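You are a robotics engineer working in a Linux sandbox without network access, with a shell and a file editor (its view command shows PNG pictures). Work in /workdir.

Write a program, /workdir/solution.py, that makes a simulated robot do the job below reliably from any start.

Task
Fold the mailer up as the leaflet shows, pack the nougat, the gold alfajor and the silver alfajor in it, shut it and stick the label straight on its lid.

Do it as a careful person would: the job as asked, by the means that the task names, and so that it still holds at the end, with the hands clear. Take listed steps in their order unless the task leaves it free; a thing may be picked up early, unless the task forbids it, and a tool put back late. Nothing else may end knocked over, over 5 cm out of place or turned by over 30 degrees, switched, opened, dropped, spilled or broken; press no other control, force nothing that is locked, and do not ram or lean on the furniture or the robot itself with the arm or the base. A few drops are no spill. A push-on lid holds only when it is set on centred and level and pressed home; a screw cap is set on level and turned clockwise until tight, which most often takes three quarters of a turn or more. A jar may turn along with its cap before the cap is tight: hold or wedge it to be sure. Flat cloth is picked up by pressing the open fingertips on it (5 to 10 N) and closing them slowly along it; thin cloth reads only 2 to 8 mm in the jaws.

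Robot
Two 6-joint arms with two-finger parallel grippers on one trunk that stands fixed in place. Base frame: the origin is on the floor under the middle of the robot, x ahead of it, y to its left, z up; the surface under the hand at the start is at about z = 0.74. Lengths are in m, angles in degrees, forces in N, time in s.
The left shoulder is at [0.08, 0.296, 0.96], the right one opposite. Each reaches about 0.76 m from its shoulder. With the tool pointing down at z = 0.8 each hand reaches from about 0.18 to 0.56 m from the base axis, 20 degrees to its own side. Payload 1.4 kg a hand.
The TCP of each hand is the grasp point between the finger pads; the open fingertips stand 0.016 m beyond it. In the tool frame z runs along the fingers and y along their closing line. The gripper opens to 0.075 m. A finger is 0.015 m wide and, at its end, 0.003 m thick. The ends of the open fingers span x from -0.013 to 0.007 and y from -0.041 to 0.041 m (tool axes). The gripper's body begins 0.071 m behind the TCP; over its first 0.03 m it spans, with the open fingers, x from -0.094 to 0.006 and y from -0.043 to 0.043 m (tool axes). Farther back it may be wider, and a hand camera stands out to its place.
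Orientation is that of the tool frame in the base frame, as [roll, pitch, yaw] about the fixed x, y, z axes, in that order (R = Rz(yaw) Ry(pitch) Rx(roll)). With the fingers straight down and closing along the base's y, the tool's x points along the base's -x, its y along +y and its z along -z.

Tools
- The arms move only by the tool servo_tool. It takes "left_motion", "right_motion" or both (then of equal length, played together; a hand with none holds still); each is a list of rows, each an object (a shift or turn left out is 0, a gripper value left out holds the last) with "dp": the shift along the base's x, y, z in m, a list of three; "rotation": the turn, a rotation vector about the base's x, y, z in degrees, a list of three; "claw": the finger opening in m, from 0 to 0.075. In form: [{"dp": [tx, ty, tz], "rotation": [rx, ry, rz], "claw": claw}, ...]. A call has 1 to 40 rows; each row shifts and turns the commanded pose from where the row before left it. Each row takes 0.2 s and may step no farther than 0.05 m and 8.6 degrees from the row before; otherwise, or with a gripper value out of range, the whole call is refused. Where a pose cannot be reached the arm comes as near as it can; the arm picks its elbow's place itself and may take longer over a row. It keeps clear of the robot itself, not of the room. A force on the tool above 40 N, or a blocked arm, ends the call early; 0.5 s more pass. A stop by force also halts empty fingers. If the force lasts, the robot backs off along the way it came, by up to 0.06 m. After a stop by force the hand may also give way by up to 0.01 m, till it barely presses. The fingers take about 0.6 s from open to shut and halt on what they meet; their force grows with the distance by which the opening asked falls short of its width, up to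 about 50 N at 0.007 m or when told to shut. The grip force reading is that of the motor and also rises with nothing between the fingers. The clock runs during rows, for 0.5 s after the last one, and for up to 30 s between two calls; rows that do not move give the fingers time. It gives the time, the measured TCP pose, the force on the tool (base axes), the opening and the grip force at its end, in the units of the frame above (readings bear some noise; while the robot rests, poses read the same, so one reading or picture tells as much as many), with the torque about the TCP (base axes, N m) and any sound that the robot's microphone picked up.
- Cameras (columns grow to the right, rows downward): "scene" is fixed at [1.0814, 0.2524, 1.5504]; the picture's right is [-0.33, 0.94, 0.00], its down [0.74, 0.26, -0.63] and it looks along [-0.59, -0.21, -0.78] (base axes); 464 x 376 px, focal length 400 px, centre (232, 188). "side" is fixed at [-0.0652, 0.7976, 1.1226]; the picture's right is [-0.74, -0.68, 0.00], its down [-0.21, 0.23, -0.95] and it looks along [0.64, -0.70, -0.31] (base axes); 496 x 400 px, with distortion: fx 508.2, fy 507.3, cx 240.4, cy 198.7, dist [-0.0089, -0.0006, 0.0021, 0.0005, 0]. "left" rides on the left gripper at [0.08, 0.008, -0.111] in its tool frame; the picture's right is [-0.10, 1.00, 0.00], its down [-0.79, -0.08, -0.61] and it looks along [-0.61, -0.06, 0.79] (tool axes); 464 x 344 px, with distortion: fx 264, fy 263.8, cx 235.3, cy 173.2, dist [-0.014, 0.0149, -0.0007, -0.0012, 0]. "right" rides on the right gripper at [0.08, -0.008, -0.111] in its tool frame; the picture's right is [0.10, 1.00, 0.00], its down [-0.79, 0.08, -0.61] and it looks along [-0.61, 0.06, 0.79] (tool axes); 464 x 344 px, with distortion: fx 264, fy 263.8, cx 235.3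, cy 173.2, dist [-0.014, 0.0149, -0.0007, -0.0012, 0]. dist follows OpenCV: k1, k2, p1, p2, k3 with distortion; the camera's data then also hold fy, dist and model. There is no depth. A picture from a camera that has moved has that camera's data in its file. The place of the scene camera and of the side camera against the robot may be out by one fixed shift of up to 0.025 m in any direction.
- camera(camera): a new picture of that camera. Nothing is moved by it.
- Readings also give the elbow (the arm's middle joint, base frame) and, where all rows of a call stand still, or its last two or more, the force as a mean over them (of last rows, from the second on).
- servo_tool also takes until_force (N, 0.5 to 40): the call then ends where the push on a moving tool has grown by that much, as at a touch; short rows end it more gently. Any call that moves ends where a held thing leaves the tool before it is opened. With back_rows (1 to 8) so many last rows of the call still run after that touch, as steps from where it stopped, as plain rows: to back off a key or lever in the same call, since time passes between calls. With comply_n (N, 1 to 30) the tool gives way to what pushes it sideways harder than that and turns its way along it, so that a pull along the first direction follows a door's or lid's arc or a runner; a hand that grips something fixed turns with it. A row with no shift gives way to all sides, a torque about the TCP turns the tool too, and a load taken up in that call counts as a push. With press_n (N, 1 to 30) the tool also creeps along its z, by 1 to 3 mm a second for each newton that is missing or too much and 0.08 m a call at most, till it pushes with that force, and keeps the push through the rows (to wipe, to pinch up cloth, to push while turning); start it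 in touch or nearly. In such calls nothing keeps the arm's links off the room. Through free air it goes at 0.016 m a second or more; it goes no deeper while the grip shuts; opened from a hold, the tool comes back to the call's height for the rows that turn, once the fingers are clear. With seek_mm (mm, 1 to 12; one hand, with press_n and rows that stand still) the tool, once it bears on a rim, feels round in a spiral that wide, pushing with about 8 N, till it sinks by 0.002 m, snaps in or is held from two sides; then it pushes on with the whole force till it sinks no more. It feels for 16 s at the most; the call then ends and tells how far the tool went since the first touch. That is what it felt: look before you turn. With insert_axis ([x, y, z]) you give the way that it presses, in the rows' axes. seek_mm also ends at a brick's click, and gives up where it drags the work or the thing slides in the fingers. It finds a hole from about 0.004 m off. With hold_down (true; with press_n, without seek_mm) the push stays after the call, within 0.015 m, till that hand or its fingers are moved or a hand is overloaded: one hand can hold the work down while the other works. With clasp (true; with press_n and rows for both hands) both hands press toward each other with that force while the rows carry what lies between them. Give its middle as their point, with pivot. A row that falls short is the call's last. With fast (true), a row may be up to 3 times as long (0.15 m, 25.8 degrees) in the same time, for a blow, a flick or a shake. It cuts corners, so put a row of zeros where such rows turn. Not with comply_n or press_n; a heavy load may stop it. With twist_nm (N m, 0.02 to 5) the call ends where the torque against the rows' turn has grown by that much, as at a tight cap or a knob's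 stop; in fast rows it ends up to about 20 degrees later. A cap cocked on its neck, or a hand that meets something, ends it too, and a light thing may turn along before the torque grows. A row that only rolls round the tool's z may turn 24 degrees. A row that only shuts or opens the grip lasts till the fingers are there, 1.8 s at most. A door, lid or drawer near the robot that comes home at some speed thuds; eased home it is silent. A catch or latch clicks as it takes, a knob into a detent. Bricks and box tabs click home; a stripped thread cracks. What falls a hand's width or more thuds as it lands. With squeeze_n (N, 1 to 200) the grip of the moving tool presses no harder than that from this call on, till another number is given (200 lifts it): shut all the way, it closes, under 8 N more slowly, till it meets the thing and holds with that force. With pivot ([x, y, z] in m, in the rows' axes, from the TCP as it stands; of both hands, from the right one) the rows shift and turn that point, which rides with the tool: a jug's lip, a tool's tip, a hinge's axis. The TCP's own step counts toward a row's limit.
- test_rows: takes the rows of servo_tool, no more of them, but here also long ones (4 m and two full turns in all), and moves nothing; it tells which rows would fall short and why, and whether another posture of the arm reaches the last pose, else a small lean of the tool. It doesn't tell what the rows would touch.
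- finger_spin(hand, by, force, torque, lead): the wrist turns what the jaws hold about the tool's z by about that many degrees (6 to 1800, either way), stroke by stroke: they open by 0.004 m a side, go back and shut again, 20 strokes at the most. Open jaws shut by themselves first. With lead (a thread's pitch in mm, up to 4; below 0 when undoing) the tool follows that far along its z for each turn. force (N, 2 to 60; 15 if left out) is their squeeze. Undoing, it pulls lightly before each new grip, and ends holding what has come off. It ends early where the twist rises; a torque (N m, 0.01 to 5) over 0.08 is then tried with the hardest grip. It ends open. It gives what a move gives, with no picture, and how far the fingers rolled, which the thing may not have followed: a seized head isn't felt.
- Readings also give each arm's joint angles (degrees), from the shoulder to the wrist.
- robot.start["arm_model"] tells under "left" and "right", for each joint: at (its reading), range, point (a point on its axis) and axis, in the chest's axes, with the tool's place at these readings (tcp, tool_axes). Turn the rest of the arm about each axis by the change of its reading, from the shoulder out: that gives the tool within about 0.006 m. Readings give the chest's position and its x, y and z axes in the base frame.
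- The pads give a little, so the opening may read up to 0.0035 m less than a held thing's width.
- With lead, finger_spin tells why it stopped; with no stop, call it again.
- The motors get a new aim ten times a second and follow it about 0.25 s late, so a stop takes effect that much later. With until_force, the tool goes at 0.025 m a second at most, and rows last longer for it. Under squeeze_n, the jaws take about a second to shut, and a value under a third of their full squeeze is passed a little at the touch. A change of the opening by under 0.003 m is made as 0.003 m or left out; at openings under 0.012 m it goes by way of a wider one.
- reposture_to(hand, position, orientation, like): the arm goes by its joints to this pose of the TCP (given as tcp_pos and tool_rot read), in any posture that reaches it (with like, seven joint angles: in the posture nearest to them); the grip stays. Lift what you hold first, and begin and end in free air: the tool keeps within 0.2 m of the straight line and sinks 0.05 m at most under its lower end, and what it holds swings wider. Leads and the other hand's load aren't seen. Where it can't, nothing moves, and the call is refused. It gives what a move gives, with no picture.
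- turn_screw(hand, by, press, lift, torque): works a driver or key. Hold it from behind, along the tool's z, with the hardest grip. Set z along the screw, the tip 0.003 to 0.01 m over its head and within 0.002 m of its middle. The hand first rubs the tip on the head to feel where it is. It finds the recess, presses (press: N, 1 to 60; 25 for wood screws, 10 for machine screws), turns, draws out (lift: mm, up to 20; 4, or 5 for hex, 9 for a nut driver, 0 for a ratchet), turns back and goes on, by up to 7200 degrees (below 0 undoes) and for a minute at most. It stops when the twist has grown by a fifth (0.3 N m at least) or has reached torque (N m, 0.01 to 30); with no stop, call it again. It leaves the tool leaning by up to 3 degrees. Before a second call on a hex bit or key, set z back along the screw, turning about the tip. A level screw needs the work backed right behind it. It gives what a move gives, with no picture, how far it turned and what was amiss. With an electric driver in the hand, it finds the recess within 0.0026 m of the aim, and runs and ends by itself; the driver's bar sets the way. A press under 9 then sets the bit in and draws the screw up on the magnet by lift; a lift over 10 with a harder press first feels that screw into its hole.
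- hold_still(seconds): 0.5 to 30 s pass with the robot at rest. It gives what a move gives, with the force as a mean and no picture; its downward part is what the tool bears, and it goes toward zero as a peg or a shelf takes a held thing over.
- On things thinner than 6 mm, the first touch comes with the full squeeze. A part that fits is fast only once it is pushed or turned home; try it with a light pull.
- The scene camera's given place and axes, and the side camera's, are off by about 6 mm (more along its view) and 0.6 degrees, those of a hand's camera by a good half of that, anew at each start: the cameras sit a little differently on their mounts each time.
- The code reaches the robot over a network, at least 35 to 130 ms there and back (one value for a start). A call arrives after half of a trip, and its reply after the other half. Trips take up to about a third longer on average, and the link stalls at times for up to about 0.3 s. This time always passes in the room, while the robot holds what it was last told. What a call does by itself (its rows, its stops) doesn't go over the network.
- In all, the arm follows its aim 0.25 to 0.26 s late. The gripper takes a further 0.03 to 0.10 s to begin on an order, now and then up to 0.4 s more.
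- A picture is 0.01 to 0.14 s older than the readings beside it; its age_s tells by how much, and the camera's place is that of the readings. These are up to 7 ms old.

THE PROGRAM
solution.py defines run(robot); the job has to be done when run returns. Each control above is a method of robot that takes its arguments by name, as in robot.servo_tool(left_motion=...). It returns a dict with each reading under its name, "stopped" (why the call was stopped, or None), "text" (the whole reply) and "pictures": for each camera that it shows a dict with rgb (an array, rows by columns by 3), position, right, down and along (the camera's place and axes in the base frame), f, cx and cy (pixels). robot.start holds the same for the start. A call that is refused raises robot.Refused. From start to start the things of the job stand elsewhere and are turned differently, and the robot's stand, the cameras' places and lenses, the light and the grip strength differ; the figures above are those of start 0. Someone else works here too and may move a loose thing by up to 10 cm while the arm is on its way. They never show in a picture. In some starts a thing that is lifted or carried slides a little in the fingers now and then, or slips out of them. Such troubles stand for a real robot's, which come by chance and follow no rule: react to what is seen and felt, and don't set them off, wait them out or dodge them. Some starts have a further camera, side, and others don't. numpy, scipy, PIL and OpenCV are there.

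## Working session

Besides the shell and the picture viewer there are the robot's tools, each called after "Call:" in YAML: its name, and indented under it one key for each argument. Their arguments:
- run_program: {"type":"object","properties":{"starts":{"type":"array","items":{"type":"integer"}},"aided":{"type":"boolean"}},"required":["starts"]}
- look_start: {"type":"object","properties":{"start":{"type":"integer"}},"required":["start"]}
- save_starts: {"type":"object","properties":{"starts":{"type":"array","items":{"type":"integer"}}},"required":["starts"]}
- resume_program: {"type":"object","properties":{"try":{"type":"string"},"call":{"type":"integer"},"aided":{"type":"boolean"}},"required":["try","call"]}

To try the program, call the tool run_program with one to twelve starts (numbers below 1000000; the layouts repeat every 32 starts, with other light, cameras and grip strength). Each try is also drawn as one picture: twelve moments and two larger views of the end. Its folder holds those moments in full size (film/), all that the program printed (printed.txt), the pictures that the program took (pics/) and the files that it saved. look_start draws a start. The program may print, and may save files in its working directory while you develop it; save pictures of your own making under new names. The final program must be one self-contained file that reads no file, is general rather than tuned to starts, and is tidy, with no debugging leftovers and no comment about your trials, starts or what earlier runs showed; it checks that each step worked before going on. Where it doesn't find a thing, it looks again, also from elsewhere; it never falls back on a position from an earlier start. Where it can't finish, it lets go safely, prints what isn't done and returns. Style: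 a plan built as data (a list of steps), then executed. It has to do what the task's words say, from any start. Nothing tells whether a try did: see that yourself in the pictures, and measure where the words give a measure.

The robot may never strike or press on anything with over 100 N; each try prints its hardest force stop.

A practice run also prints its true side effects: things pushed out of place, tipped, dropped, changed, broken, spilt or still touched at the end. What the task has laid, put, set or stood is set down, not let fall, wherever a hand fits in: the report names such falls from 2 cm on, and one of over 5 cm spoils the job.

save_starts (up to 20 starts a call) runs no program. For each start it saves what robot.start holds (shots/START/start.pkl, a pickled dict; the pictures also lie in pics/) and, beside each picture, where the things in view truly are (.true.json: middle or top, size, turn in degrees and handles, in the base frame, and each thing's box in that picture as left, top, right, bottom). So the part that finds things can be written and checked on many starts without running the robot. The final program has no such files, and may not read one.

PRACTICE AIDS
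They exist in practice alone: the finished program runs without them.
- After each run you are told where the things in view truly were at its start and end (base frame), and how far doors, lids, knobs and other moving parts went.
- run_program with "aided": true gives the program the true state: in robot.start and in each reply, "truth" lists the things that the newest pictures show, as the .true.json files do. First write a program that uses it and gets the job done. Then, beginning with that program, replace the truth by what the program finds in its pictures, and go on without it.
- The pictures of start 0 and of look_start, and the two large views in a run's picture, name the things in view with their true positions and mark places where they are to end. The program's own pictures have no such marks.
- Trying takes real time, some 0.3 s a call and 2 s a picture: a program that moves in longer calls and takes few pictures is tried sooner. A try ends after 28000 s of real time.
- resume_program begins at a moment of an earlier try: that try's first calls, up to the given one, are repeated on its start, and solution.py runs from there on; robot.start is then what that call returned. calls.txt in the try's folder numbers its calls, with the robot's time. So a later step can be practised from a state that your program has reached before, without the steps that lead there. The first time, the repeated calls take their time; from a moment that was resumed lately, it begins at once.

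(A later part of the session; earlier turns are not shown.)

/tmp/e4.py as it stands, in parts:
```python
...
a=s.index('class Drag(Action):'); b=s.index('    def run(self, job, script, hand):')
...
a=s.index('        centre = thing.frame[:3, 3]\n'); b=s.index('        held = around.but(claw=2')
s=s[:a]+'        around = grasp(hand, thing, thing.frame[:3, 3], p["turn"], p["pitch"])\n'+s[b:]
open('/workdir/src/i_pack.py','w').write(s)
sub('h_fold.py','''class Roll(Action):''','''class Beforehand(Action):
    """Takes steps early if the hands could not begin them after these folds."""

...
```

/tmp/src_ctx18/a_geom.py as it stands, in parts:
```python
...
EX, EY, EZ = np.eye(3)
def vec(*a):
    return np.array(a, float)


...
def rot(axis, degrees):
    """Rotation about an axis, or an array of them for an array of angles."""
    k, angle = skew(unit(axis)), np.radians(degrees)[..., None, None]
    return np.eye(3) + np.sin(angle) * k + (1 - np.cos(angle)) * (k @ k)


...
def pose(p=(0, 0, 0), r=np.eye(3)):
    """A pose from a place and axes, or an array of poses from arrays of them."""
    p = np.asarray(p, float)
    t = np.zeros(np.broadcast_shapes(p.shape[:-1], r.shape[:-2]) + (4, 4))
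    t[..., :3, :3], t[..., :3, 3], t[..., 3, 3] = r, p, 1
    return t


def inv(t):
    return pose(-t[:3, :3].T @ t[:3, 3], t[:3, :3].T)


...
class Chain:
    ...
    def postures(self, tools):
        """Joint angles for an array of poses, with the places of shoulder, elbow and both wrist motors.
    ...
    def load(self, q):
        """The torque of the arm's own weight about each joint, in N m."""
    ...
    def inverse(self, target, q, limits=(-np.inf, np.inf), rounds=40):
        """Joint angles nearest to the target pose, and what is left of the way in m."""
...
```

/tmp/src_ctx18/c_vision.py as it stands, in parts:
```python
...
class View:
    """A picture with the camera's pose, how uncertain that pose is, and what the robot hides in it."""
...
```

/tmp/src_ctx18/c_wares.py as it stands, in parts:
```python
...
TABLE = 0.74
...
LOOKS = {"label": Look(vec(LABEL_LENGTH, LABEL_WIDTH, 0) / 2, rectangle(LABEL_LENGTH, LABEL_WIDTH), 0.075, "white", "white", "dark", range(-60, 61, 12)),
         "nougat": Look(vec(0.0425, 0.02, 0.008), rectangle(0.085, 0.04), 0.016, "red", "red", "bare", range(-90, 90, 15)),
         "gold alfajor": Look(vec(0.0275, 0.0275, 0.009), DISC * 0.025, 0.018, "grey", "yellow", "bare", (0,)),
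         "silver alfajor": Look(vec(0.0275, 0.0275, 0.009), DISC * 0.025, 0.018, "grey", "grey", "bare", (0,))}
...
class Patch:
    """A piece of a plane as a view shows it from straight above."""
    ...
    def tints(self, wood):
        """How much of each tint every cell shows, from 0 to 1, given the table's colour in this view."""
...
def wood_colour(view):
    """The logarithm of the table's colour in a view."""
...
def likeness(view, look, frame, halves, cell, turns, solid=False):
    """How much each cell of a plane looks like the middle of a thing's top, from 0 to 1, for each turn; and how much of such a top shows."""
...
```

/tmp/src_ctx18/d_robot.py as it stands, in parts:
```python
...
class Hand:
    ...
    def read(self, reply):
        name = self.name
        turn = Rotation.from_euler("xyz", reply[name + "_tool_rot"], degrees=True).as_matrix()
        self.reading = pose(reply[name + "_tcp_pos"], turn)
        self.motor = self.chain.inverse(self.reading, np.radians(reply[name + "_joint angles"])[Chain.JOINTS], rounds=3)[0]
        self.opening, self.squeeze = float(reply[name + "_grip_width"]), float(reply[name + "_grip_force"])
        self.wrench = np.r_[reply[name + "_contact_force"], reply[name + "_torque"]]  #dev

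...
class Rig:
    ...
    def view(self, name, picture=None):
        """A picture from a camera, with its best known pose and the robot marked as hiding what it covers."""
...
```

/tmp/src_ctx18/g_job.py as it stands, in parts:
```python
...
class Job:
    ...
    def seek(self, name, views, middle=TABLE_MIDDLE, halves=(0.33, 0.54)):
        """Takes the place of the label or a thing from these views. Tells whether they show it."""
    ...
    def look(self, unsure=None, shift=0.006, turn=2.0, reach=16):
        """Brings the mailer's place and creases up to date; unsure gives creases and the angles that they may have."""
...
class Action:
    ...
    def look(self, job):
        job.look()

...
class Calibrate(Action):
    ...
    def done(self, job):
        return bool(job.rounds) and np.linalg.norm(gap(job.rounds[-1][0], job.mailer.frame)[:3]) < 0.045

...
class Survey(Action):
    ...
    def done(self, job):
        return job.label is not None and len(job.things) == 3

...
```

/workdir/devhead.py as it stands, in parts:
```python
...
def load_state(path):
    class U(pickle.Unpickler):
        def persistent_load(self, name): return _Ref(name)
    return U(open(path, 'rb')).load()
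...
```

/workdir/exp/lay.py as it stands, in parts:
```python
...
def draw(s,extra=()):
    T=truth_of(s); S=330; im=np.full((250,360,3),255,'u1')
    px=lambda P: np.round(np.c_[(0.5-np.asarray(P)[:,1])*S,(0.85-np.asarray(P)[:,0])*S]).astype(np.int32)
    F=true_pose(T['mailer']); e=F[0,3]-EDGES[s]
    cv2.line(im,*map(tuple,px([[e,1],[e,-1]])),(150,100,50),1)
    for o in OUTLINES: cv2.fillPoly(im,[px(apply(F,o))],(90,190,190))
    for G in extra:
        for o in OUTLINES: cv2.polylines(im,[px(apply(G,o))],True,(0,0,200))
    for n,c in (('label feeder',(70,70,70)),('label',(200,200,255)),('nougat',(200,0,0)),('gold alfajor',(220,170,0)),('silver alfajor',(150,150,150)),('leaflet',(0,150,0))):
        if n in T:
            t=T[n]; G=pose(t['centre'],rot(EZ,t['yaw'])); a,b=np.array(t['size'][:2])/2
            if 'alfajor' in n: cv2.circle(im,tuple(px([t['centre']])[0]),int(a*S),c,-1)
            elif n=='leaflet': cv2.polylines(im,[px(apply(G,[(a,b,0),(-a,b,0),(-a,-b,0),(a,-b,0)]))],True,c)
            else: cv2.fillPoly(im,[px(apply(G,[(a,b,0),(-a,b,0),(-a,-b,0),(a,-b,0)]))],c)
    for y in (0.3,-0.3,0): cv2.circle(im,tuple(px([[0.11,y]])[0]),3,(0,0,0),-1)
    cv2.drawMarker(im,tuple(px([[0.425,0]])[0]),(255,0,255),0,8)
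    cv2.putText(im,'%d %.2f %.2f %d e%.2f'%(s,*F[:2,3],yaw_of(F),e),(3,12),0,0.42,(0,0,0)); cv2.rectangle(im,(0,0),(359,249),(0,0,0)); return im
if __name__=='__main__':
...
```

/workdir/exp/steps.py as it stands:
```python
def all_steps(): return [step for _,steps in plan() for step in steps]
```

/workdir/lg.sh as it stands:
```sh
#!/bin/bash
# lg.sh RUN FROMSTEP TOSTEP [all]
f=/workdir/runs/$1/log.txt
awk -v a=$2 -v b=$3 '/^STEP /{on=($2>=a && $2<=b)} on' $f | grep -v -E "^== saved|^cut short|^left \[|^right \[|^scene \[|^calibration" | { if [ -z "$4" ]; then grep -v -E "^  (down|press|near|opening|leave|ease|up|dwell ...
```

```bash
cd /workdir; ./lg.sh 076_start222 28 28 all | grep -E "PLAN Drag|seek|near|press|drag |UNF" | cut -c1-170 | sed -E 's/array//; s/ M\[.*//' | head -70; grep -h nougat shots/30/pics/*scene.true.json | head -3; python3 - <<'E'
import json,glob
for f in glob.glob('/workdir/shots/30/pics/*scene*.true.json'):
    for t in json.load(open(f))['things']:
        if t['name'] in('nougat','leaflet'): print(t)
E
```

```text
PLAN Drag nougat ['left', ([-0.1642,  0.044 ,  0.    ])] worst 0.01 1 turn=65.5 lean=53.3 call 481
  seek nougat 0.52 [0.779 0.159] 74 err [ 4. -0.] 0
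  near    l off[3 1 7] F[ 0.9 -0.2 -0. ] noug[0.772, 0.15, 0.748]
  press   l off[ 1 0 -4] F[-2.2 0.6 -2.6] noug[0.773, 0.15, 0.748]
  drag    l off[-13  2 -18] F[-0.3 -0.2 -2.3]  noug[0.771, 0.15, 0.748]
  seek nougat 0.56 [0.776 0.159] 74 err [ 2. -1.] 0
PLAN Drag nougat ['left', ([-0.1642,  0.044 ,  0.    ])] worst 0.01 1 turn=58.1 lean=58.2 call 498
  seek nougat 0.40 [0.766 0.132] 69 err [ -8. -27.] -5
PLAN Drag nougat ['left', ([-0.1642,  0.044 ,  0.    ])] worst 0.02 1 turn=58.1 lean=56.6 call 503
  seek nougat 0.33 [0.769 0.132] 68 err [ -6. -27.] -5
  seek nougat 0.56 [0.772 0.163] 73 err [-3.  4.] -1
PLAN Drag nougat ['left', ([-0.1642,  0.044 ,  0.    ])] worst 0.02 1 turn=62.5 lean=55.6 call 527
  seek nougat 0.40 [0.768 0.134] 70 err [ -7. -25.] -4
PLAN Drag nougat ['left', ([-0.1642,  0.044 ,  0.    ])] worst 0.00 1 turn=60.5 lean=56.6 call 532
  seek nougat 0.25 [0.764 0.12 ] 69 err [-10. -39.] -5
  seek nougat 0.56 [0.772 0.163] 73 err [-3.  4.] -1
UNFINISHED 28 things do not stay where they were seen
PLAN Drag nougat ['left', ([-0.1642,  0.044 ,  0.    ])] worst 0.00 1 turn=58.2 lean=56.1 call 559
  seek nougat 0.39 [0.767 0.135] 70 err [ -7. -24.] -4
PLAN Drag nougat ['left', ([-0.1642,  0.044 ,  0.    ])] worst 0.04 1 turn=61.5 lean=56.3 call 564
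  seek nougat 0.25 [0.763 0.12 ] 69 err [-11. -39.] -5
  seek nougat 0.56 [0.771 0.164] 75 err [-3.  4.] 1
PLAN Drag nougat ['left', ([-0.1642,  0.044 ,  0.    ])] worst 0.05 1 turn=59.5 lean=55.9 call 588
  seek nougat 0.40 [0.767 0.132] 69 err [ -7. -27.] -5
PLAN Drag nougat ['left', ([-0.1642,  0.044 ,  0.    ])] worst 0.02 1 turn=60.2 lean=56.6 call 593
  seek nougat 0.57 [0.778 0.159] 74 err [3. 0.] 0
UNFINISHED 28 things do not stay where they were seen
PLAN Drag nougat ['left', ([-0.1642,  0.044 ,  0.    ])] worst 0.03 1 turn=54.3 lean=59.1 call 603
  seek nougat 0.39 [0.768 0.137] 70 err [ -6. -22.] -3
  near    l off[-4 1 -8] F[-0.5 -0.  0.2] noug[0.771, 0.15, 0.748]
  press   l off[-1 -1 -3] F[-1.1 0.4 -3. ] noug[0.771, 0.15, 0.748]
  drag    l off[-12  2 -18] F[-0.2 -0.2 -2.5]  noug[0.766, 0.15, 0.748]
  seek nougat 0.48 [0.779 0.159] 70 err [10.  0.] 0
PLAN Drag nougat ['left', ([-0.1642,  0.044 ,  0.    ])] worst 0.10 1 turn=55 lean=59.5 call 617
  seek nougat 0.39 [0.761 0.135] 69 err [ -8. -24.] -1
PLAN Drag nougat ['left', ([-0.1642,  0.044 ,  0.    ])] worst 0.08 1 turn=62.5 lean=53.9 call 622
  seek nougat 0.26 [0.763 0.124] 68 err [ -6. -36.] -2
  seek nougat 0.56 [0.768 0.162] 70 err [-2.  3.] -0
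PLAN Drag nougat ['left', ([-0.1642,  0.044 ,  0.    ])] worst 0.01 1 turn=60.8 lean=54.4 call 646
  seek nougat 0.40 [0.761 0.135] 69 err [ -9. -24.] -1
PLAN Drag nougat ['left', ([-0.1642,  0.044 ,  0.    ])] worst 0.01 1 turn=54.8 lean=54.8 call 651
  seek nougat 0.52 [0.774 0.159] 70 err [5. 0.] 0
  near    l off[-2 0 -2] F[ 0.1 -0.2 -0.7] noug[0.766, 0.15, 0.748]
  press   l off[-1 0 -3] F[-1.2 0.2 -3.9] noug[0.766, 0.15, 0.748]
  drag    l off[-12  2 -18] F[-1.3 0.2 -1.6]  noug[0.766, 0.15, 0.748]
  seek nougat 0.50 [0.775 0.16 ] 69 err [6. 1.] -1
PLAN Drag nougat ['left', ([-0.1642,  0.044 ,  0.    ])] worst 0.00 1 turn=55.4 lean=57.9 call 665
  seek nougat 0.40 [0.761 0.136] 69 err [ -8. -23.] -1
  near    l off[ 0 0 -8] F[-3.5 1.1 2.4] noug[0.766, 0.15, 0.748]
  press   l off[-1 -1 -3] F[-1.1 0.5 -2.9] noug[0.766, 0.15, 0.748]
  drag    l off[-11  1 -18] F[-1.5 0.2 -1.1]  noug[0.763, 0.15, 0.748]
  seek nougat 0.48 [0.777 0.161] 69 err [11.  2.] 1
PLAN Drag nougat ['left', ([-0.1642,  0.044 ,  0.    ])] worst 0.04 1 turn=55.2 lean=58.6 call 679
  seek nougat 0.40 [0.758 0.136] 69 err [ -8. -23.] 1
PLAN Drag nougat ['left', ([-0.1642,  0.044 ,  0.    ])] worst 0.02 1 turn=51.8 lean=54 call 684
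  seek nougat 0.26 [0.757 0.123] 68 err [ -9. -36.] 0
  seek nougat 0.56 [0.765 0.162] 69 err [-1.  3.] 1
PLAN Drag nougat ['left', ([-0.1642,  0.044 ,  0.    ])] worst 0.00 1 turn=62.1 lean=53.3 call 708
  seek nougat 0.53 [0.766 0.158] 69 err [-0. -1.] 1
  near    l off[-2 0 -3] F[-0.4 0.1 0.2] noug[0.763, 0.15, 0.748]
  press   l off[ 1 -1 -3] F[-2.1 0.7 -1.8] noug[0.763, 0.15, 0.748]
  drag    l off[-11  2 -18] F[-1.5 0.3 -0.7]  noug[0.761, 0.151, 0.748]
  seek nougat 0.56 [0.767 0.161] 68 err [3. 1.] 0
PLAN Drag nougat ['left', ([-0.1642,  0.044 ,  0.    ])] worst 0.01 1 turn=60.7 lean=54.2 call 722
  seek nougat 0.40 [0.757 0.134] 65 err [ -8. -26.] -3
PLAN Drag nougat ['left', ([-0.1642,  0.044 ,  0.    ])] worst 0.06 1 turn=50.6 lean=54 call 727
  seek nougat 0.21 [0.754 0.123] 68 err [-10. -37.] 0
  seek nougat 0.55 [0.762 0.163] 68 err [-2.  3.] 1
PLAN Drag nougat ['left', ([-0.1642,  0.044 ,  0.    ])] worst 0.00 1 turn=63.8 lean=52 call 751
  seek nougat 0.52 [0.764 0.158] 68 err [-0. -2.] 0
{"time_s": 0.0, "things": [{"name": "mailer", "centre": [0.463, -0.04, 0.741], "size": [0.166, 0.108, 0.003], "yaw": -62.0, "tilt": 0, "foot_top_z": [0.74, 0.743], "box": [150, 177, 223, 229]}, {"name": "nougat", "centre": [0.772, 0.15, 0.748], "size": [0.085, 0.04, 0.016], "yaw": 73.0, "tilt": 0, "foot_top_z": [0.74, 0.756], "box": [228, 105, 248, 128]}, {"name": "mailer inside", "top": [0.467, -0.038, 0.743], "size": [0.122, 0.081], "yaw": -62.0}, {"name": "gold alfajor", "centre": [0.402, -0.321, 0.749], "size": [0.055, 0.055, 0.018], "yaw": -95.0, "tilt": 0, "foot_top_z": [0.74, 0.758], "box": [217, 282, 241, 296]}, {"name": "silver alfajor", "centre": [0.513, -0.478, 0.749], "size": [0.055, 0.055, 0.018], "yaw": 34.0, "tilt": 0, "foot_top_z": [0.74, 0.758], "box": [298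, 308, 324, 335]}, {"name": "label", "centre": [0.563, -0.32, 0.815], "size": [0.055, 0.085, 0.0], "yaw": -107.0, "tilt": 0, "foot_top_z": [0.814, 0.816], "box": [264, 229, 307, 259]}, {"name": "mailer left front ear", "centre": [0.336, 0.01, 0.741], "handles": [[0.331, 0.027, 0.741]], "moves": "turns", "axis": [0.88, 0.47, 0.0], "pivot": [0.345, -0.012, 0.741], "now": -0.0, "shut_open": [90.0, 0.0], "box": [124, 200, 150, 226]}, {"name": "mailer left wall top", "centre": [0.388, 0.101, 0.741], "moves": "turns", "axis": [0.88, 0.47, 0.0], "pivot": [0.39, 0.098, 0.741], "now": 0.0, "shut_open": [90.0, 0.0], "box": [126, 168, 148, 195]}, {"name": "mailer left outer wall", "centre": [0.407, 0.066, 0.741], "moves": "turns", "axis": [0.88, 0.47, 0.0], "pivot": [0.424, 0.033, 0.741], "now": -0.0, "shut_open": [90.0, 0.0], "box": [127, 168, 171, 205]}, {"name": "mailer left inner wall", "centre": [0.37, 0.136, 0.741], "handles": [[0.356, 0.161, 0.741]], "moves": "turns", "axis": [0.88, 0.47, 0.0], "pivot": [0.387, 0.104, 0.741], "now": 0.0, "shut_open": [90.0, 0.0], "box": [106, 161, 147, 194]}, {"name": "mailer front wall", "centre": [0.384, -0.082, 0.741], "moves": "turns", "axis": [-0.47, 0.88, 0.0], "pivot": [0.416, -0.065, 0.741], "now": -0.0, "shut_open": [90.0, 0.0], "box": [136, 206, 203, 251]}, {"name": "mailer left back ear", "centre": [0.493, 0.094, 0.741], "handles": [[0.481, 0.108, 0.741]], "moves": "turns", "axis": [0.88, 0.47, 0.0], "pivot": [0.506, 0.073, 0.741], "now": 0.0, "shut_open": [90.0, 0.0], "box": [159, 158, 184, 177]}, {"name": "mailer right front ear", "centre": [0.434, -0.174, 0.741], "handles": [[0.446, -0.188, 0.741]], "moves": "turns", "axis": [-0.88, -0.47, 0.0], "pivot": [0.42, -0.153, 0.741], "now": -0.0, "shut_open": [90.0, 0.0], "box": [190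, 229, 219, 254]}, {"name": "mailer back wall", "centre": [0.543, 0.003, 0.741], "moves": "turns", "axis": [0.47, -0.88, 0.0], "pivot": [0.511, -0.015, 0.741], "now": -0.0, "shut_open": [90.0, 0.0], "box": [172, 160, 234, 198]}, {"name": "mailer right outer wall", "centre": [0.52, -0.146, 0.741], "moves": "turns", "axis": [-0.88, -0.47, 0.0], "pivot": [0.503, -0.114, 0.741], "now": -0.0, "shut_open": [90.0, 0.0], "box": [205, 198, 248, 241]}, {"name": "mailer left lid wing", "centre": [0.575, 0.132, 0.741], "handles": [[0.569, 0.162, 0.741]], "moves": "turns", "axis": [0.88, 0.47, 0.0], "pivot": [0.586, 0.107, 0.741], "now": 0.0, "shut_open": [90.0, 0.0], "box": [177, 138, 203, 161]}]}
{'name': 'nougat', 'centre': [0.772, 0.15, 0.748], 'size': [0.085, 0.04, 0.016], 'yaw': 73.0, 'tilt': 0, 'foot_top_z': [0.74, 0.756], 'box': [228, 105, 248, 128]}
```

```bash
cd /workdir; cat /tmp/picat.py; cat seq.py; python3 seq.py 076_start222 $(python3 /tmp/picat.py 076_start222 486 502 536); grep -n -E "seek gold" runs/076_start198/log.txt runs/076_start205/log.txt | cut -c1-120 | head -40
```

```text
import sys,glob,os,re
run=sys.argv[1]
calls=[int(l.split()[0]) for l in open(f'/workdir/runs/{run}/calls.txt') if l.strip().endswith('camera')]
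pics=sorted(int(os.path.basename(p).split('_')[0]) for p in glob.glob(f'/workdir/runs/{run}/pics/*.png'))
pics=[p for p in pics if p>0]
out=[]
for c in map(int,sys.argv[2:]):
    k=max(i for i,x in enumerate(calls) if x<=c)
    out+=pics[k-2:k+1]
print(','.join(map(str,out)))
import sys,cv2,glob,numpy as np,os
run=sys.argv[1]; fs=sorted(glob.glob(f'/workdir/runs/{run}/pics/*.png'))
if ':' in sys.argv[2]:
    a,b=[int(x) if x else None for x in sys.argv[2].split(':')]; fs=[f for f in fs if len(sys.argv)<4 or any(k in f.split('/')[-1] for k in sys.argv[3].split(','))][a:b]
else: fs=[f for n in sys.argv[2].split(',') for f in fs if os.path.basename(f).startswith('%03d_'%int(n))]
ims=[]
for f in fs:
    im=cv2.resize(cv2.imread(f),(464,344)); cv2.putText(im,os.path.basename(f),(3,14),0,0.5,(0,255,255)); ims.append(im)
while len(ims)%3: ims.append(ims[0]*0)
cv2.imwrite('/workdir/v/a.png',np.vstack([np.hstack(ims[i:i+3]) for i in range(0,len(ims),3)]))
runs/076_start198/log.txt:10:  seek gold alfajor 0.57 [ 0.324 -0.102] 0 err [ -3. -16.] -0
runs/076_start198/log.txt:560:  seek gold alfajor 0.28 [ 0.318 -0.098] 0 err [ -9. -12.] -0
runs/076_start198/log.txt:562:  seek gold alfajor 0.52 [ 0.323 -0.104] 0 err [ -4. -18.] -0
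runs/076_start198/log.txt:565:  seek gold alfajor 0.31 [ 0.318 -0.098] 0 err [ -9. -12.] -0
runs/076_start198/log.txt:567:  seek gold alfajor 0.53 [ 0.323 -0.104] 0 err [ -4. -18.] -0
runs/076_start198/log.txt:570:  seek gold alfajor 0.31 [ 0.318 -0.098] 0 err [ -9. -12.] -0
runs/076_start198/log.txt:572:  seek gold alfajor 0.53 [ 0.322 -0.104] 0 err [ -5. -19.] -0
runs/076_start198/log.txt:575:  seek gold alfajor 0.30 [ 0.318 -0.096] 0 err [ -9. -11.] -0
runs/076_start198/log.txt:577:  seek gold alfajor 0.52 [ 0.323 -0.104] 0 err [ -4. -19.] -0
runs/076_start198/log.txt:590:  seek gold alfajor 0.30 [ 0.321 -0.092] 0 err [-6. -7.] -0
runs/076_start198/log.txt:592:  seek gold alfajor 0.52 [ 0.323 -0.104] 0 err [ -4. -19.] -0
runs/076_start198/log.txt:595:  seek gold alfajor 0.30 [ 0.317 -0.099] 0 err [-10. -14.] -0
runs/076_start198/log.txt:597:  seek gold alfajor 0.51 [ 0.323 -0.104] 0 err [ -4. -18.] -0
runs/076_start198/log.txt:600:  seek gold alfajor 0.29 [ 0.318 -0.098] 0 err [ -9. -12.] -0
runs/076_start198/log.txt:602:  seek gold alfajor 0.54 [ 0.323 -0.104] 0 err [ -4. -19.] -0
runs/076_start198/log.txt:605:  seek gold alfajor 0.33 [ 0.318 -0.097] 0 err [ -9. -12.] -0
runs/076_start198/log.txt:614:  seek gold alfajor 0.01 [ 0.229 -0.015] 0 err [-49. 144.] -0
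runs/076_start198/log.txt:616:  seek gold alfajor 0.51 [ 0.277 -0.166] 0 err [-1. -7.] -0
runs/076_start198/log.txt:619:  seek gold alfajor 0.63 [ 0.275 -0.168] 0 err [-3. -9.] -0
runs/076_start205/log.txt:10:  seek gold alfajor 0.67 [ 0.397 -0.157] 0 err [-5. -4.] 0
runs/076_start205/log.txt:358:  seek gold alfajor 0.21 [ 0.393 -0.157] 0 err [-9. -4.] 0
runs/076_start205/log.txt:360:  seek gold alfajor 0.43 [ 0.394 -0.165] 0 err [ -8. -11.] 0
runs/076_start205/log.txt:363:  seek gold alfajor 0.20 [ 0.391 -0.157] 0 err [-11.  -3.] 0
runs/076_start205/log.txt:365:  seek gold alfajor 0.44 [ 0.395 -0.165] 0 err [ -7. -11.] 0
runs/076_start205/log.txt:368:  seek gold alfajor 0.19 [ 0.392 -0.157] 0 err [-10.  -3.] 0
runs/076_start205/log.txt:370:  seek gold alfajor 0.44 [ 0.395 -0.165] 0 err [ -7. -11.] 0
runs/076_start205/log.txt:373:  seek gold alfajor 0.20 [ 0.394 -0.159] 0 err [-8. -5.] 0
runs/076_start205/log.txt:375:  seek gold alfajor 0.44 [ 0.396 -0.166] 0 err [ -7. -12.] 0
runs/076_start205/log.txt:388:  seek gold alfajor 0.21 [ 0.393 -0.158] 0 err [-10.  -4.] 0
runs/076_start205/log.txt:390:  seek gold alfajor 0.44 [ 0.397 -0.165] 0 err [ -6. -11.] 0
runs/076_start205/log.txt:393:  seek gold alfajor 0.29 [ 0.395 -0.158] 0 err [-8. -4.] 0
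runs/076_start205/log.txt:395:  seek gold alfajor 0.44 [ 0.396 -0.166] 0 err [ -7. -12.] 0
runs/076_start205/log.txt:398:  seek gold alfajor 0.33 [ 0.395 -0.158] 0 err [-8. -4.] 0
```

View /workdir/v/a.png

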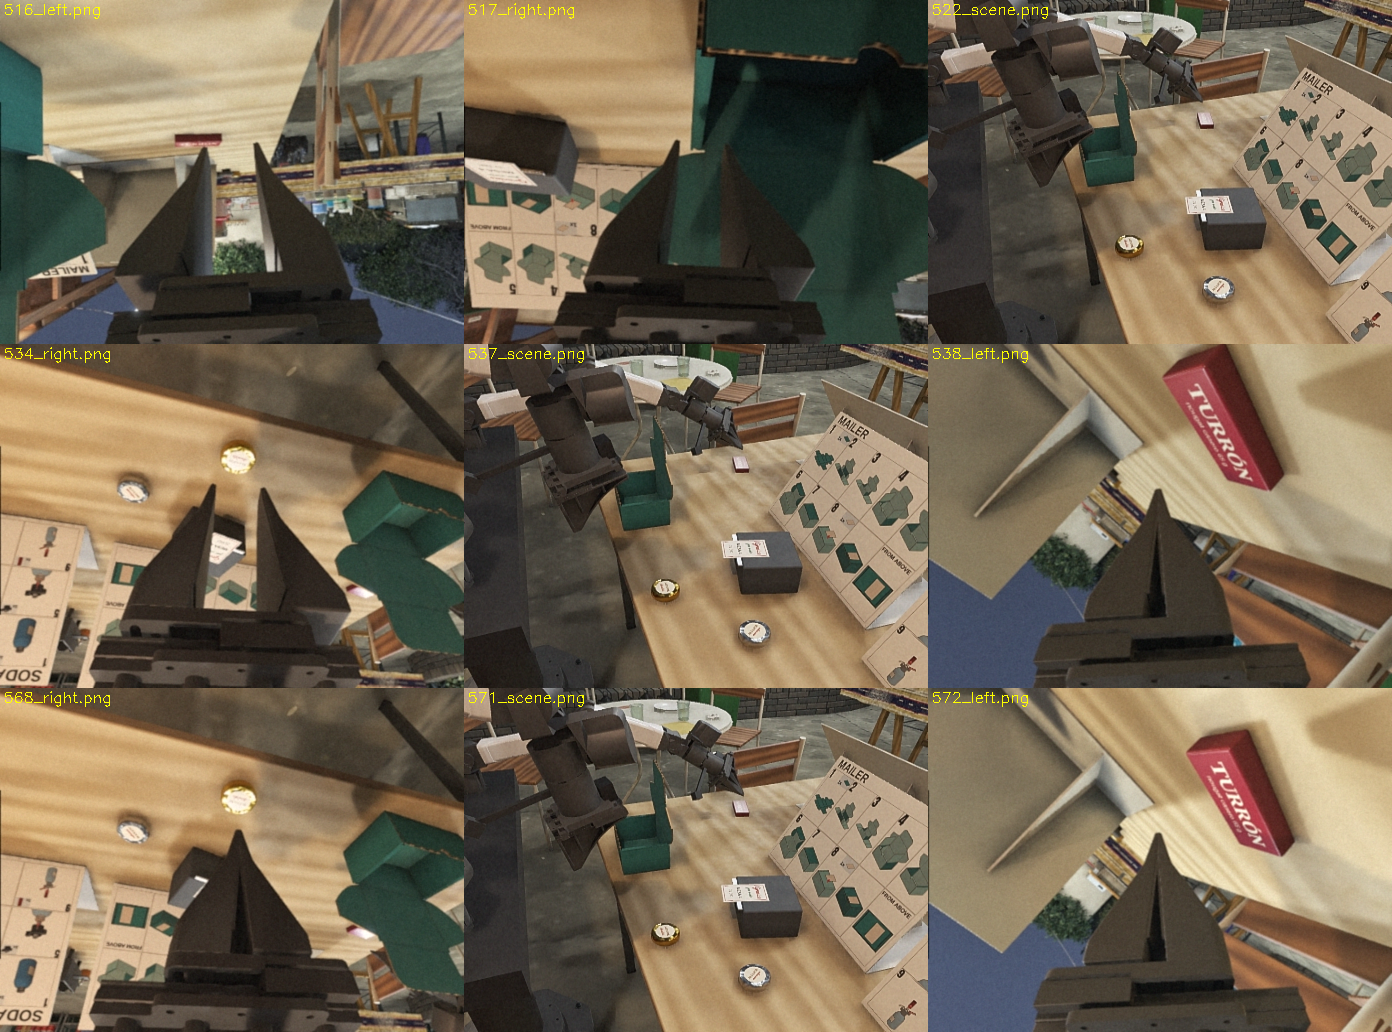

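```bash
cd /workdir; cat exp/offline.py; ls /tmp/*.py | tr '\n' ' '; sed -n 1,75p src/c_vision.py; cat runs/076_start222/pics/572_left.json; ls runs/076_start222/*.pkl | tr '\n' ' '
```

```text
exec(open('/workdir/dev.py').read()); exec(open('/workdir/exp/steps.py').read())
def fake_job(s,x=0.39):
    st=start_of(s); T=truth_of(s)
    class R: start=st; Refused=Exception
    rig=Rig(R()); job=Job(rig); job.mailer=Mailer(true_pose(T['mailer'])); true_fixtures(job,T)
    if x: job.mailer.frame[0,3]=x
    return job
EDGES=[.112,.112,.104,.1,.11,.132,.126,.18,.166,.166,.202,.146,.206,.118,.162,.116,.13,.148,.13,.1,.106,.148,.132,.134,.178,.152,.136,.138,.19,.13,.124,.142]
def layout_job(s):
    job=fake_job(s,None); F=job.mailer.frame; T=truth_of(s)
    job.corner=vec(F[0,3]-EDGES[s],max(apply(F,EDGE_POINT)[:,1].max(),job.things['nougat'].frame[1,3]+0.04)+0.03)
    job.label=job.fixtures.pop('label')[0]@pose(r=rot(EZ,90)); job.fixtures['label feeder']=(job.label@pose((0.041,0,-0.0375)),vec(0.06,0.06,0.0375))
    job.fixtures['leaflet']=(pose((F[0,3]+0.27,F[1,3]-0.12,TABLE),rot(EY,27))@pose((0.05,-0.21,0.15)),vec(0.05,0.21,0.15))
    return job
def dry(job,first,last,STEPS=None):
    out=[]
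    for k,a in enumerate((STEPS or all_steps())[:last]):
        if k<4: continue
        if isinstance(a,Release): job.kept.remove(job.rig.hands[a.side]); continue
        if k<first and isinstance(a,(Pry,Carry)) and not getattr(a,'keep',0):
            job.mailer=job.mailer.folded({a.panel:a.enough+4}) if isinstance(a,Pry) else a.rest(job.mailer); continue
        w=0
        for n in range(3):
            worst,p,way=job.plan(a); sc=a.script(job,p,*way); w=max(w,worst)
            for m in sc:
                if m.phase=='later': continue
                job.mailer=m.mailer
                for h,st in m.stops.items(): h.motor=h.solve(st.tool)[0]; h.goal=st.tool; h.claw=float(st.claw); h.load=st.load(); h.touch=st.touch
            if getattr(a,'keep',0) or isinstance(a,(Keep,Hold)): job.kept.append(way[0])
            if isinstance(a,Roll) or a.done(job): break
        out.append((k,w,way[0].name[0]))
    return out
def dry2(job,acts):
    class R: n=0
    if job.rig.robot is None: job.rig.robot=R()
    for a in acts:
        if isinstance(a,Release): job.kept.remove(job.rig.hands[a.side]); continue
        worst,p,way=job.plan(a)
        for m in a.script(job,p,*way):
            if m.phase=='later': continue
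            job.mailer=m.mailer
            for h,st in m.stops.items(): h.motor=h.solve(st.tool)[0]-h.offset; h.goal=st.tool; h.claw=float(st.claw); h.load=st.load(); h.touch=st.touch
        if getattr(a,'keep',0) or isinstance(a,(Keep,Hold)): job.kept.append(way[0])
if __name__=='__main__':
  first,last=map(int,sys.argv[1].split(':'))
  for s in map(int,sys.argv[2:]):
    job=fake_job(s); print('start',s,job.mailer.frame[:2,3],round(yaw_of(job.mailer.frame)))
    dry(job,first,last)
/tmp/cfg.py /tmp/drags.py /tmp/dryall.py /tmp/dryorder.py /tmp/dryplace.py /tmp/e.py /tmp/e1.py /tmp/e2.py /tmp/e3.py /tmp/e4.py /tmp/e5.py /tmp/e6.py /tmp/f.py /tmp/front.py /tmp/h.py /tmp/inhand.py /tmp/lay.py /tmp/picat.py /tmp/prof.py /tmp/prys.py /tmp/reach.py /tmp/rolls.py /tmp/s3.py /tmp/s4.py /tmp/scan.py /tmp/scan2.py /tmp/sub.py /tmp/sv_opt.py /tmp/t.py /tmp/t2.py /tmp/t3.py /tmp/t4.py /tmp/t5.py /tmp/t6.py /tmp/top.py /tmp/w.py /tmp/wing.py 

# ---------------------------------------------------------------- pictures

def box_corners(xs, ys, zs):
    return [(x, y, z) for x in xs for y in ys for z in zs]


# A finger's cross sections in the tool frame: z, least x, greatest x, thickness.
FINGER_SECTIONS = [(0.016, -0.007, 0.007, 0.003), (-0.011, -0.028, 0.007, 0.007), (-0.045, -0.056, 0.008, 0.020),
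                   (-0.064, -0.098, 0.008, 0.024), (-0.080, -0.098, 0.008, 0.024)]


def gripper_pieces(opening):
    """Convex pieces of a gripper in its tool frame; the last two are the camera and its boom."""
    pieces = []
    for s in (1, -1):
        rings = [box_corners((back, front), (s * opening / 2, s * (opening / 2 + thick)), (z,))
                 for z, back, front, thick in FINGER_SECTIONS]
        pieces += [a + b for a, b in zip(rings, rings[1:])]
    pieces.append(box_corners((-0.096, 0.007), (-0.043, 0.043), (-0.071, -0.098)))
    pieces.append(box_corners((-0.096, -0.014), (-0.030, 0.030), (-0.098, -0.200)))
    pieces.append(box_corners((-0.014, 0.085), (-0.013, 0.013), (-0.118, -0.138)))
    pieces.append(box_corners((0.078, 0.112), (-0.022, 0.022), (-0.102, -0.136)))
    return [np.array(p) for p in pieces]


def sample(image, xy):
    """Bilinear samples of an image at an array (rows, columns, 2) of pixel places."""
    return cv2.remap(image, xy.astype(np.float32), None, cv2.INTER_LINEAR, borderMode=cv2.BORDER_REPLICATE)


CARD_GREEN = 0.53


class View:
    """A picture with the camera's pose, how uncertain that pose is, and what the robot hides in it."""

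    def __init__(self, picture):
        self.rgb = picture["rgb"].astype(np.float32)
        self.height, self.width = self.rgb.shape[:2]
        self.focal = vec(picture["f"], picture.get("fy", picture["f"]))
        self.centre = vec(picture["cx"], picture["cy"])
        self.dist = np.array(picture.get("dist", np.zeros(5)), float)
        u, _, vt = np.linalg.svd(np.array([picture["right"], picture["down"], picture["along"]]).T)
        self.given = pose(picture["position"], u @ vt)
        self.expect(self.given, np.diag([0.015] * 3 + [0.012] * 3) ** 2)
        smooth = cv2.GaussianBlur(self.rgb, (0, 0), 0.7)
        self.green = np.log((smooth[..., 1] + 8) / (smooth[..., 0] + 8))
        self.judge_by(CARD_GREEN)
        self.hidden = np.zeros((self.height, self.width), np.uint8)

    def expect(self, camera, covariance):
        self.prior, self.pose, self.covariance = camera, camera.copy(), covariance

    def judge_by(self, card_green):
        """Sets the teal to be about 1 on the card, 0 on grey things and below 0 on wood."""
        self.teal = 1 + (self.green - np.float32(card_green)) / np.float32(0.5)

    def project(self, points):
        """Pixel places and depths."""
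        local = (np.atleast_2d(points) - self.pose[:3, 3]) @ self.pose[:3, :3]
        depth = local[:, 2]
        x, y = np.clip(local[:, :2] / np.maximum(depth, 1e-3)[:, None], -3, 3).T
        k1, k2, p1, p2, k3 = self.dist
        r2 = np.minimum(x * x + y * y, 2.0)
        radial = 1 + r2 * (k1 + r2 * (k2 + r2 * k3))
        bent = np.c_[x * radial + 2 * p1 * x * y + p2 * (r2 + 2 * x * x), y * radial + p1 * (r2 + 2 * y * y) + 2 * p2 * x * y]
        return bent * self.focal + self.centre, depth

    def within(self, pixels, border=0):
        return (pixels >= border).all(-1) & (pixels <= vec(self.width, self.height) - 1 - border).all(-1)

    def hide(self, corners, margin):
        """Marks what a convex body covers."""
{"position": [0.6237, 0.0948, 0.8416], "right": [-0.2852, 0.6776, -0.6778], "down": [-0.0917, 0.6847, 0.7231], "along": [0.9541, 0.2684, -0.1331], "f": 264.0, "cx": 235.3, "cy": 173.2, "fy": 263.8, "dist": [-0.014, 0.0149, -0.0007, -0.0012, 0], "model": "radial", "age_s": 0.03}runs/076_start222/state_1.pkl runs/076_start222/state_10.pkl runs/076_start222/state_11.pkl runs/076_start222/state_12.pkl runs/076_start222/state_13.pkl runs/076_start222/state_14.pkl runs/076_start222/state_15.pkl runs/076_start222/state_16.pkl runs/076_start222/state_17.pkl runs/076_start222/state_18.pkl runs/076_start222/state_19.pkl runs/076_start222/state_2.pkl runs/076_start222/state_20.pkl runs/076_start222/state_21.pkl runs/076_start222/state_22.pkl runs/076_start222/state_23.pkl runs/076_start222/state_24.pkl runs/076_start222/state_25.pkl runs/076_start222/state_26.pkl runs/076_start222/state_27.pkl runs/076_start222/state_28.pkl runs/076_start222/state_28x.pkl runs/076_start222/state_28xx.pkl runs/076_start222/state_28xxx.pkl runs/076_start222/state_29.pkl runs/076_start222/state_3.pkl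 runs/076_start222/state_30.pkl runs/076_start222/state_31.pkl runs/076_start222/state_32.pkl runs/076_start222/state_33.pkl runs/076_start222/state_34.pkl runs/076_start222/state_35.pkl runs/076_start222/state_36.pkl runs/076_start222/state_37.pkl runs/076_start222/state_38.pkl runs/076_start222/state_39.pkl runs/076_start222/state_4.pkl runs/076_start222/state_40.pkl runs/076_start222/state_41.pkl runs/076_start222/state_42.pkl runs/076_start222/state_43.pkl runs/076_start222/state_44.pkl runs/076_start222/state_45.pkl runs/076_start222/state_46.pkl runs/076_start222/state_47.pkl runs/076_start222/state_48.pkl runs/076_start222/state_49.pkl runs/076_start222/state_5.pkl runs/076_start222/state_50.pkl runs/076_start222/state_51.pkl runs/076_start222/state_52.pkl runs/076_start222/state_53.pkl runs/076_start222/state_6.pkl runs/076_start222/state_7.pkl runs/076_start222/state_8.pkl runs/076_start222/state_9.pkl runs/076_start222/state_rl.pkl runs/076_start222/state_rr.pkl runs/076_start222/state_u28.pkl runs/076_start222/state_u28x.pkl runs/076_start222/state_u28xx.pkl 
```

```bash
cd /workdir; cat dev.py | head -40; cat > /tmp/replay.py <<'E'
exec(open('/workdir/dev.py').read()); exec(open('/workdir/exp/steps.py').read())
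from PIL import Image
def picture(run,n):
    import glob
    f=glob.glob(f'/workdir/runs/{run}/pics/%03d_*.png'%n)[0]
    d=json.load(open(f[:-4]+'.json')); d['rgb']=np.array(Image.open(f).convert('RGB')); return f.split('_')[-1][:-4],d
def views_at(job,run,ns,opening=None):
    pics=[picture(run,n) for n in ns]; rig=job.rig
    for name,d in pics:
        if name in rig.hands:
            h=rig.hands[name]; reading=View(d).given@inv(h.nominal_mount)
            h.motor=h.chain.inverse(reading,h.chain.postures(reading)[0])[0]; h.lean=h.lean*0
            if opening and name in opening: h.opening=opening[name]
    return [rig.view(name,d) for name,d in pics]
def state(run,k):
    d=load_state(f'/workdir/runs/{run}/state_{k}.pkl'); job=d['obj']
    class R: n=0; truth=d['truth']; fresh=d['truth']
    job.rig.robot=R(); return job
E
cat > /tmp/r1.py <<'E'
exec(open('/tmp/replay.py').read())
job=state('076_start222','u28')
for ns in ([537,538,539],[571,572,573]):
    V=views_at(job,'076_start222',ns,{'left':0.0})
    print([v.name for v in V])
    for vs in (V,V[:1],V[1:2]):
        job.seek('nougat',vs,vec(0.775,0.159,0.748),(0.13,0.13))
    v=V[1]; fr=pose((0.775,0.159,0.756),rot(EZ,74)); p=Patch(v,fr,(0.09,0.09),0.001)
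    t=p.tints(wood_colour(v)); im=np.clip(np.exp(p.colour)-8,0,255)*(0.4+0.6*p.seen[...,None]); im[90,:]=0; im[:,90]=0
    sc,shown,g=likeness(v,LOOKS['nougat'],fr,(0.09,0.09),0.001,(0,),True)
    out=np.hstack([im[...,::-1]]+[np.repeat(x[...,None]*255,3,2) for x in (t['red'],t['bare'],sc[0],shown)]).astype(np.uint8)
    cv2.imwrite('/tmp/o%d.png'%ns[0],out)
cv2.imwrite('/workdir/v/a.png',cv2.resize(np.vstack([cv2.imread('/tmp/o537.png'),cv2.imread('/tmp/o571.png')]),None,fx=1.5,fy=1.5))
E
python3 /tmp/r1.py
```

```text
import pickle,json,glob,os,sys,time
for f in sorted(glob.glob('/workdir/src/*.py')): exec(compile(open(f).read(),f,'exec'))
exec(open('/workdir/devhead.py').read())
def truth_of(s):
    T={}
    for f in glob.glob(f'/workdir/shots/{s}/pics/*.true.json'):
        for t in json.load(open(f))['things']: T.setdefault(t['name'],t)
    return T
def start_of(s): return pickle.load(open(f'/workdir/shots/{s}/start.pkl','rb'))
def true_frame(m): return pose([*m['centre'][:2],0.7415],rot(EZ,m['yaw']+90))
def overlay(view,mailer,scale=2,flip=False):
    img=cv2.resize(view.rgb.astype('u1'),None,fx=scale,fy=scale,interpolation=cv2.INTER_CUBIC)
    hid=cv2.resize(view.hidden,None,fx=scale,fy=scale); cs,_=cv2.findContours(hid,cv2.RETR_LIST,cv2.CHAIN_APPROX_NONE); cv2.drawContours(img,cs,-1,(90,90,255),1)
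    if mailer is not None:
        poses=mailer.poses(); P=np.einsum("nij,nj->ni",poses[EDGE_OWNER,:3,:3],EDGE_POINT)+poses[EDGE_OWNER,:3,3]
        f,r=cast(poses,view.pose[:3,3],P); uv,z=view.project(P); vis=(r>1-0.005/np.maximum(z,.01))&(z>0.02)
        for u in uv[vis]: cv2.circle(img,tuple(np.round((u+.5)*scale-.5).astype(int)),0,(255,255,0),-1)
        o,pts,px,n,w=outline_in(view,poses)
        if len(px):
            off,found,seen=find_rims(view,px,n,3)
            for u,f in zip(px,found&(abs(off)<1.5)): cv2.circle(img,tuple(np.round((u+.5)*scale-.5).astype(int)),1,(0,255,0) if f else (255,0,0),-1)
    return np.ascontiguousarray(img[::-1,::-1]) if flip else img
def tile(imgs,path,cols=2,labels=None):
    h=max(i.shape[0] for i in imgs); w=max(i.shape[1] for i in imgs); W=np.zeros((h*((len(imgs)+cols-1)//cols),w*cols,3),'u1')
    for k,i in enumerate(imgs):
        W[h*(k//cols):h*(k//cols)+i.shape[0],w*(k%cols):w*(k%cols)+i.shape[1]]=i
        if labels: cv2.putText(W,str(labels[k]),(w*(k%cols)+3,h*(k//cols)+14),0,0.5,(255,255,0))
    cv2.imwrite(path,W[...,::-1])
['scene', 'left', 'right']
  seek nougat 0.40 [0.766 0.131] 69 err [ -8. -28.] -5
  seek nougat 0.40 [0.766 0.131] 69 err [ -8. -28.] -5
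  seek nougat 0.15 [0.784 0.156] 75 err [10. -4.] 1
['scene', 'left', 'right']
  seek nougat 0.24 [0.767 0.121] 69 err [ -7. -38.] -5
  seek nougat 0.37 [0.766 0.132] 68 err [ -8. -27.] -6
  seek nougat 0.09 [0.775 0.125] -21 err [  1. -34.] 85
```

View /workdir/v/a.png

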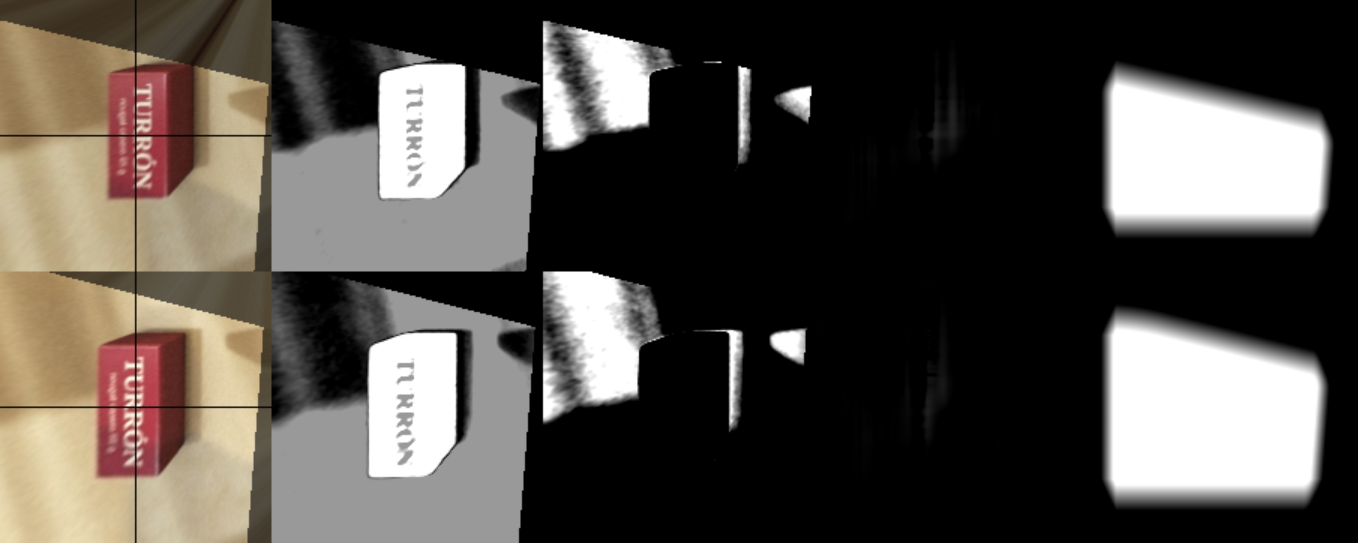

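```bash
cd /workdir; cat > /tmp/cases.py <<'E'
exec(open('/tmp/replay.py').read())
import re
def cases(run):
    calls=[int(l.split()[0]) for l in open(f'/workdir/runs/{run}/calls.txt') if l.strip().endswith('camera')]
    pics=[p for p in sorted(int(os.path.basename(p).split('_')[0]) for p in glob.glob(f'/workdir/runs/{run}/pics/*.png')) if p>0]
    tag=None; plan=None
    for line in open(f'/workdir/runs/{run}/log.txt'):
        m=re.match(r'== saved (\w+) ',line)
        if m and m[1][0] not in 'ur': tag=m[1]
        m=re.match(r"PLAN (Pick|Drag) ([a-z ]+?) \['(\w+)'.* call (\d+)",line)
        if m: plan=m; continue
        m=re.match(r'  seek ([a-z ]+) ([\d.]+) \[\s*(\S+)\s+(\S+?)\s*\] (\S+) err \[\s*(\S+)\s+(\S+?)\s*\] (\S+)',line)
        if m and plan and m[1]==plan[2]:
            k=min(i for i,c in enumerate(calls) if c>int(plan[4]))
            xy=vec(float(m[3]),float(m[4]))-vec(float(m[6]),float(m[7]))/1000
            yield dict(run=run,tag=tag,act=plan[1],name=m[1],hand=plan[3],pics=pics[k:k+3],xy=xy,yaw=float(m[5])-float(m[8]),score=float(m[2]),err=(float(m[6]),float(m[7])))
            plan=None
        if line.startswith('  look'): plan=None
def setup(c):
    job=state(c['run'],c['tag'])
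    V=views_at(job,c['run'],c['pics'],{c['hand']:0.0 if c['act']=='Drag' else 0.064 if c['name']=='nougat' else 0.075})
    return job,V
if __name__=='__main__':
    out=[]
    for run in sorted(os.listdir('/workdir/runs')):
        if run[:3] in ('075','076'):
            seen={}
            for c in cases(run):
                key=(c['act'],c['name']); seen[key]=seen.get(key,0)+1
                if seen[key]<=3: out.append(c)
    pickle.dump(out,open('/tmp/cases.pkl','wb')); print(len(out))
    for c in out:
        if c['score']<0.42: print(c['run'],c['act'],c['name'],c['pics'],c['score'],c['err'])
E
python3 /tmp/cases.py
cat > /tmp/r2.py <<'E'
__name__='x'
exec(open('/tmp/cases.py').read())
C=pickle.load(open('/tmp/cases.pkl','rb')); rows=[]; done=set()
for c in C:
    if c['score']<0.42 and (c['run'],c['name']) not in done and c['name']!='nougat':
        done.add((c['run'],c['name']))
        job,V=setup(c); look=LOOKS[c['name']]; fr=pose((*c['xy'],TABLE+look.top),rot(EZ,c['yaw'])); row=[]
        for v in V:
            if v.name not in (c['hand'],'scene'): continue
            p=Patch(v,fr,(0.07,0.07),0.001); t=p.tints(wood_colour(v)); im=np.clip(np.exp(p.colour)-8,0,255)*(0.4+0.6*p.seen[...,None])
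            sc,shown,g=likeness(v,look,fr,(0.07,0.07),0.001,(0,),True)
            row+=[im[...,::-1]]+[np.repeat(x[...,None]*255,3,2) for x in (t[look.middle],t[look.rim],t['bare'],sc[0])]
            print(c['run'],v.name,'%.2f %.2f'%(sc.max(),shown[70,70]))
        rows.append(np.hstack(row).astype(np.uint8))
cv2.imwrite('/workdir/v/a.png',np.vstack(rows[:8]))
E
python3 /tmp/r2.py
```

```text
87
075_start193 Pick gold alfajor [529, 530, 531] 0.41 (-2.0, -1.0)
075_start202 Drag nougat [526, 527, 528] 0.23 (21.0, 18.0)
076_start198 Drag nougat [720, 721, 722] 0.34 (2.0, 5.0)
076_start198 Drag nougat [725, 726, 727] 0.22 (0.0, -3.0)
076_start198 Pick gold alfajor [823, 824, 825] 0.28 (-9.0, -12.0)
076_start198 Pick gold alfajor [847, 848, 849] 0.31 (-9.0, -12.0)
076_start198 Pick gold alfajor [871, 872, 873] 0.31 (-9.0, -12.0)
076_start201 Pick gold alfajor [556, 557, 558] 0.4 (-0.0, 0.0)
076_start205 Pick gold alfajor [513, 514, 515] 0.21 (-9.0, -4.0)
076_start205 Pick gold alfajor [537, 538, 539] 0.2 (-11.0, -3.0)
076_start205 Pick gold alfajor [561, 562, 563] 0.19 (-10.0, -3.0)
076_start222 Drag nougat [537, 538, 539] 0.4 (-8.0, -27.0)
076_start222 Drag nougat [542, 543, 544] 0.33 (-6.0, -27.0)
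076_start255 Drag nougat [533, 534, 535] 0.38 (-1.0, 3.0)
075_start193 scene 0.48 1.00
075_start193 right 0.40 1.00
076_start198 scene 0.00 0.00
076_start198 right 0.31 1.00
076_start201 scene 0.00 0.00
076_start201 right 0.47 1.00
076_start205 scene 0.02 0.00
076_start205 right 0.23 1.00
```

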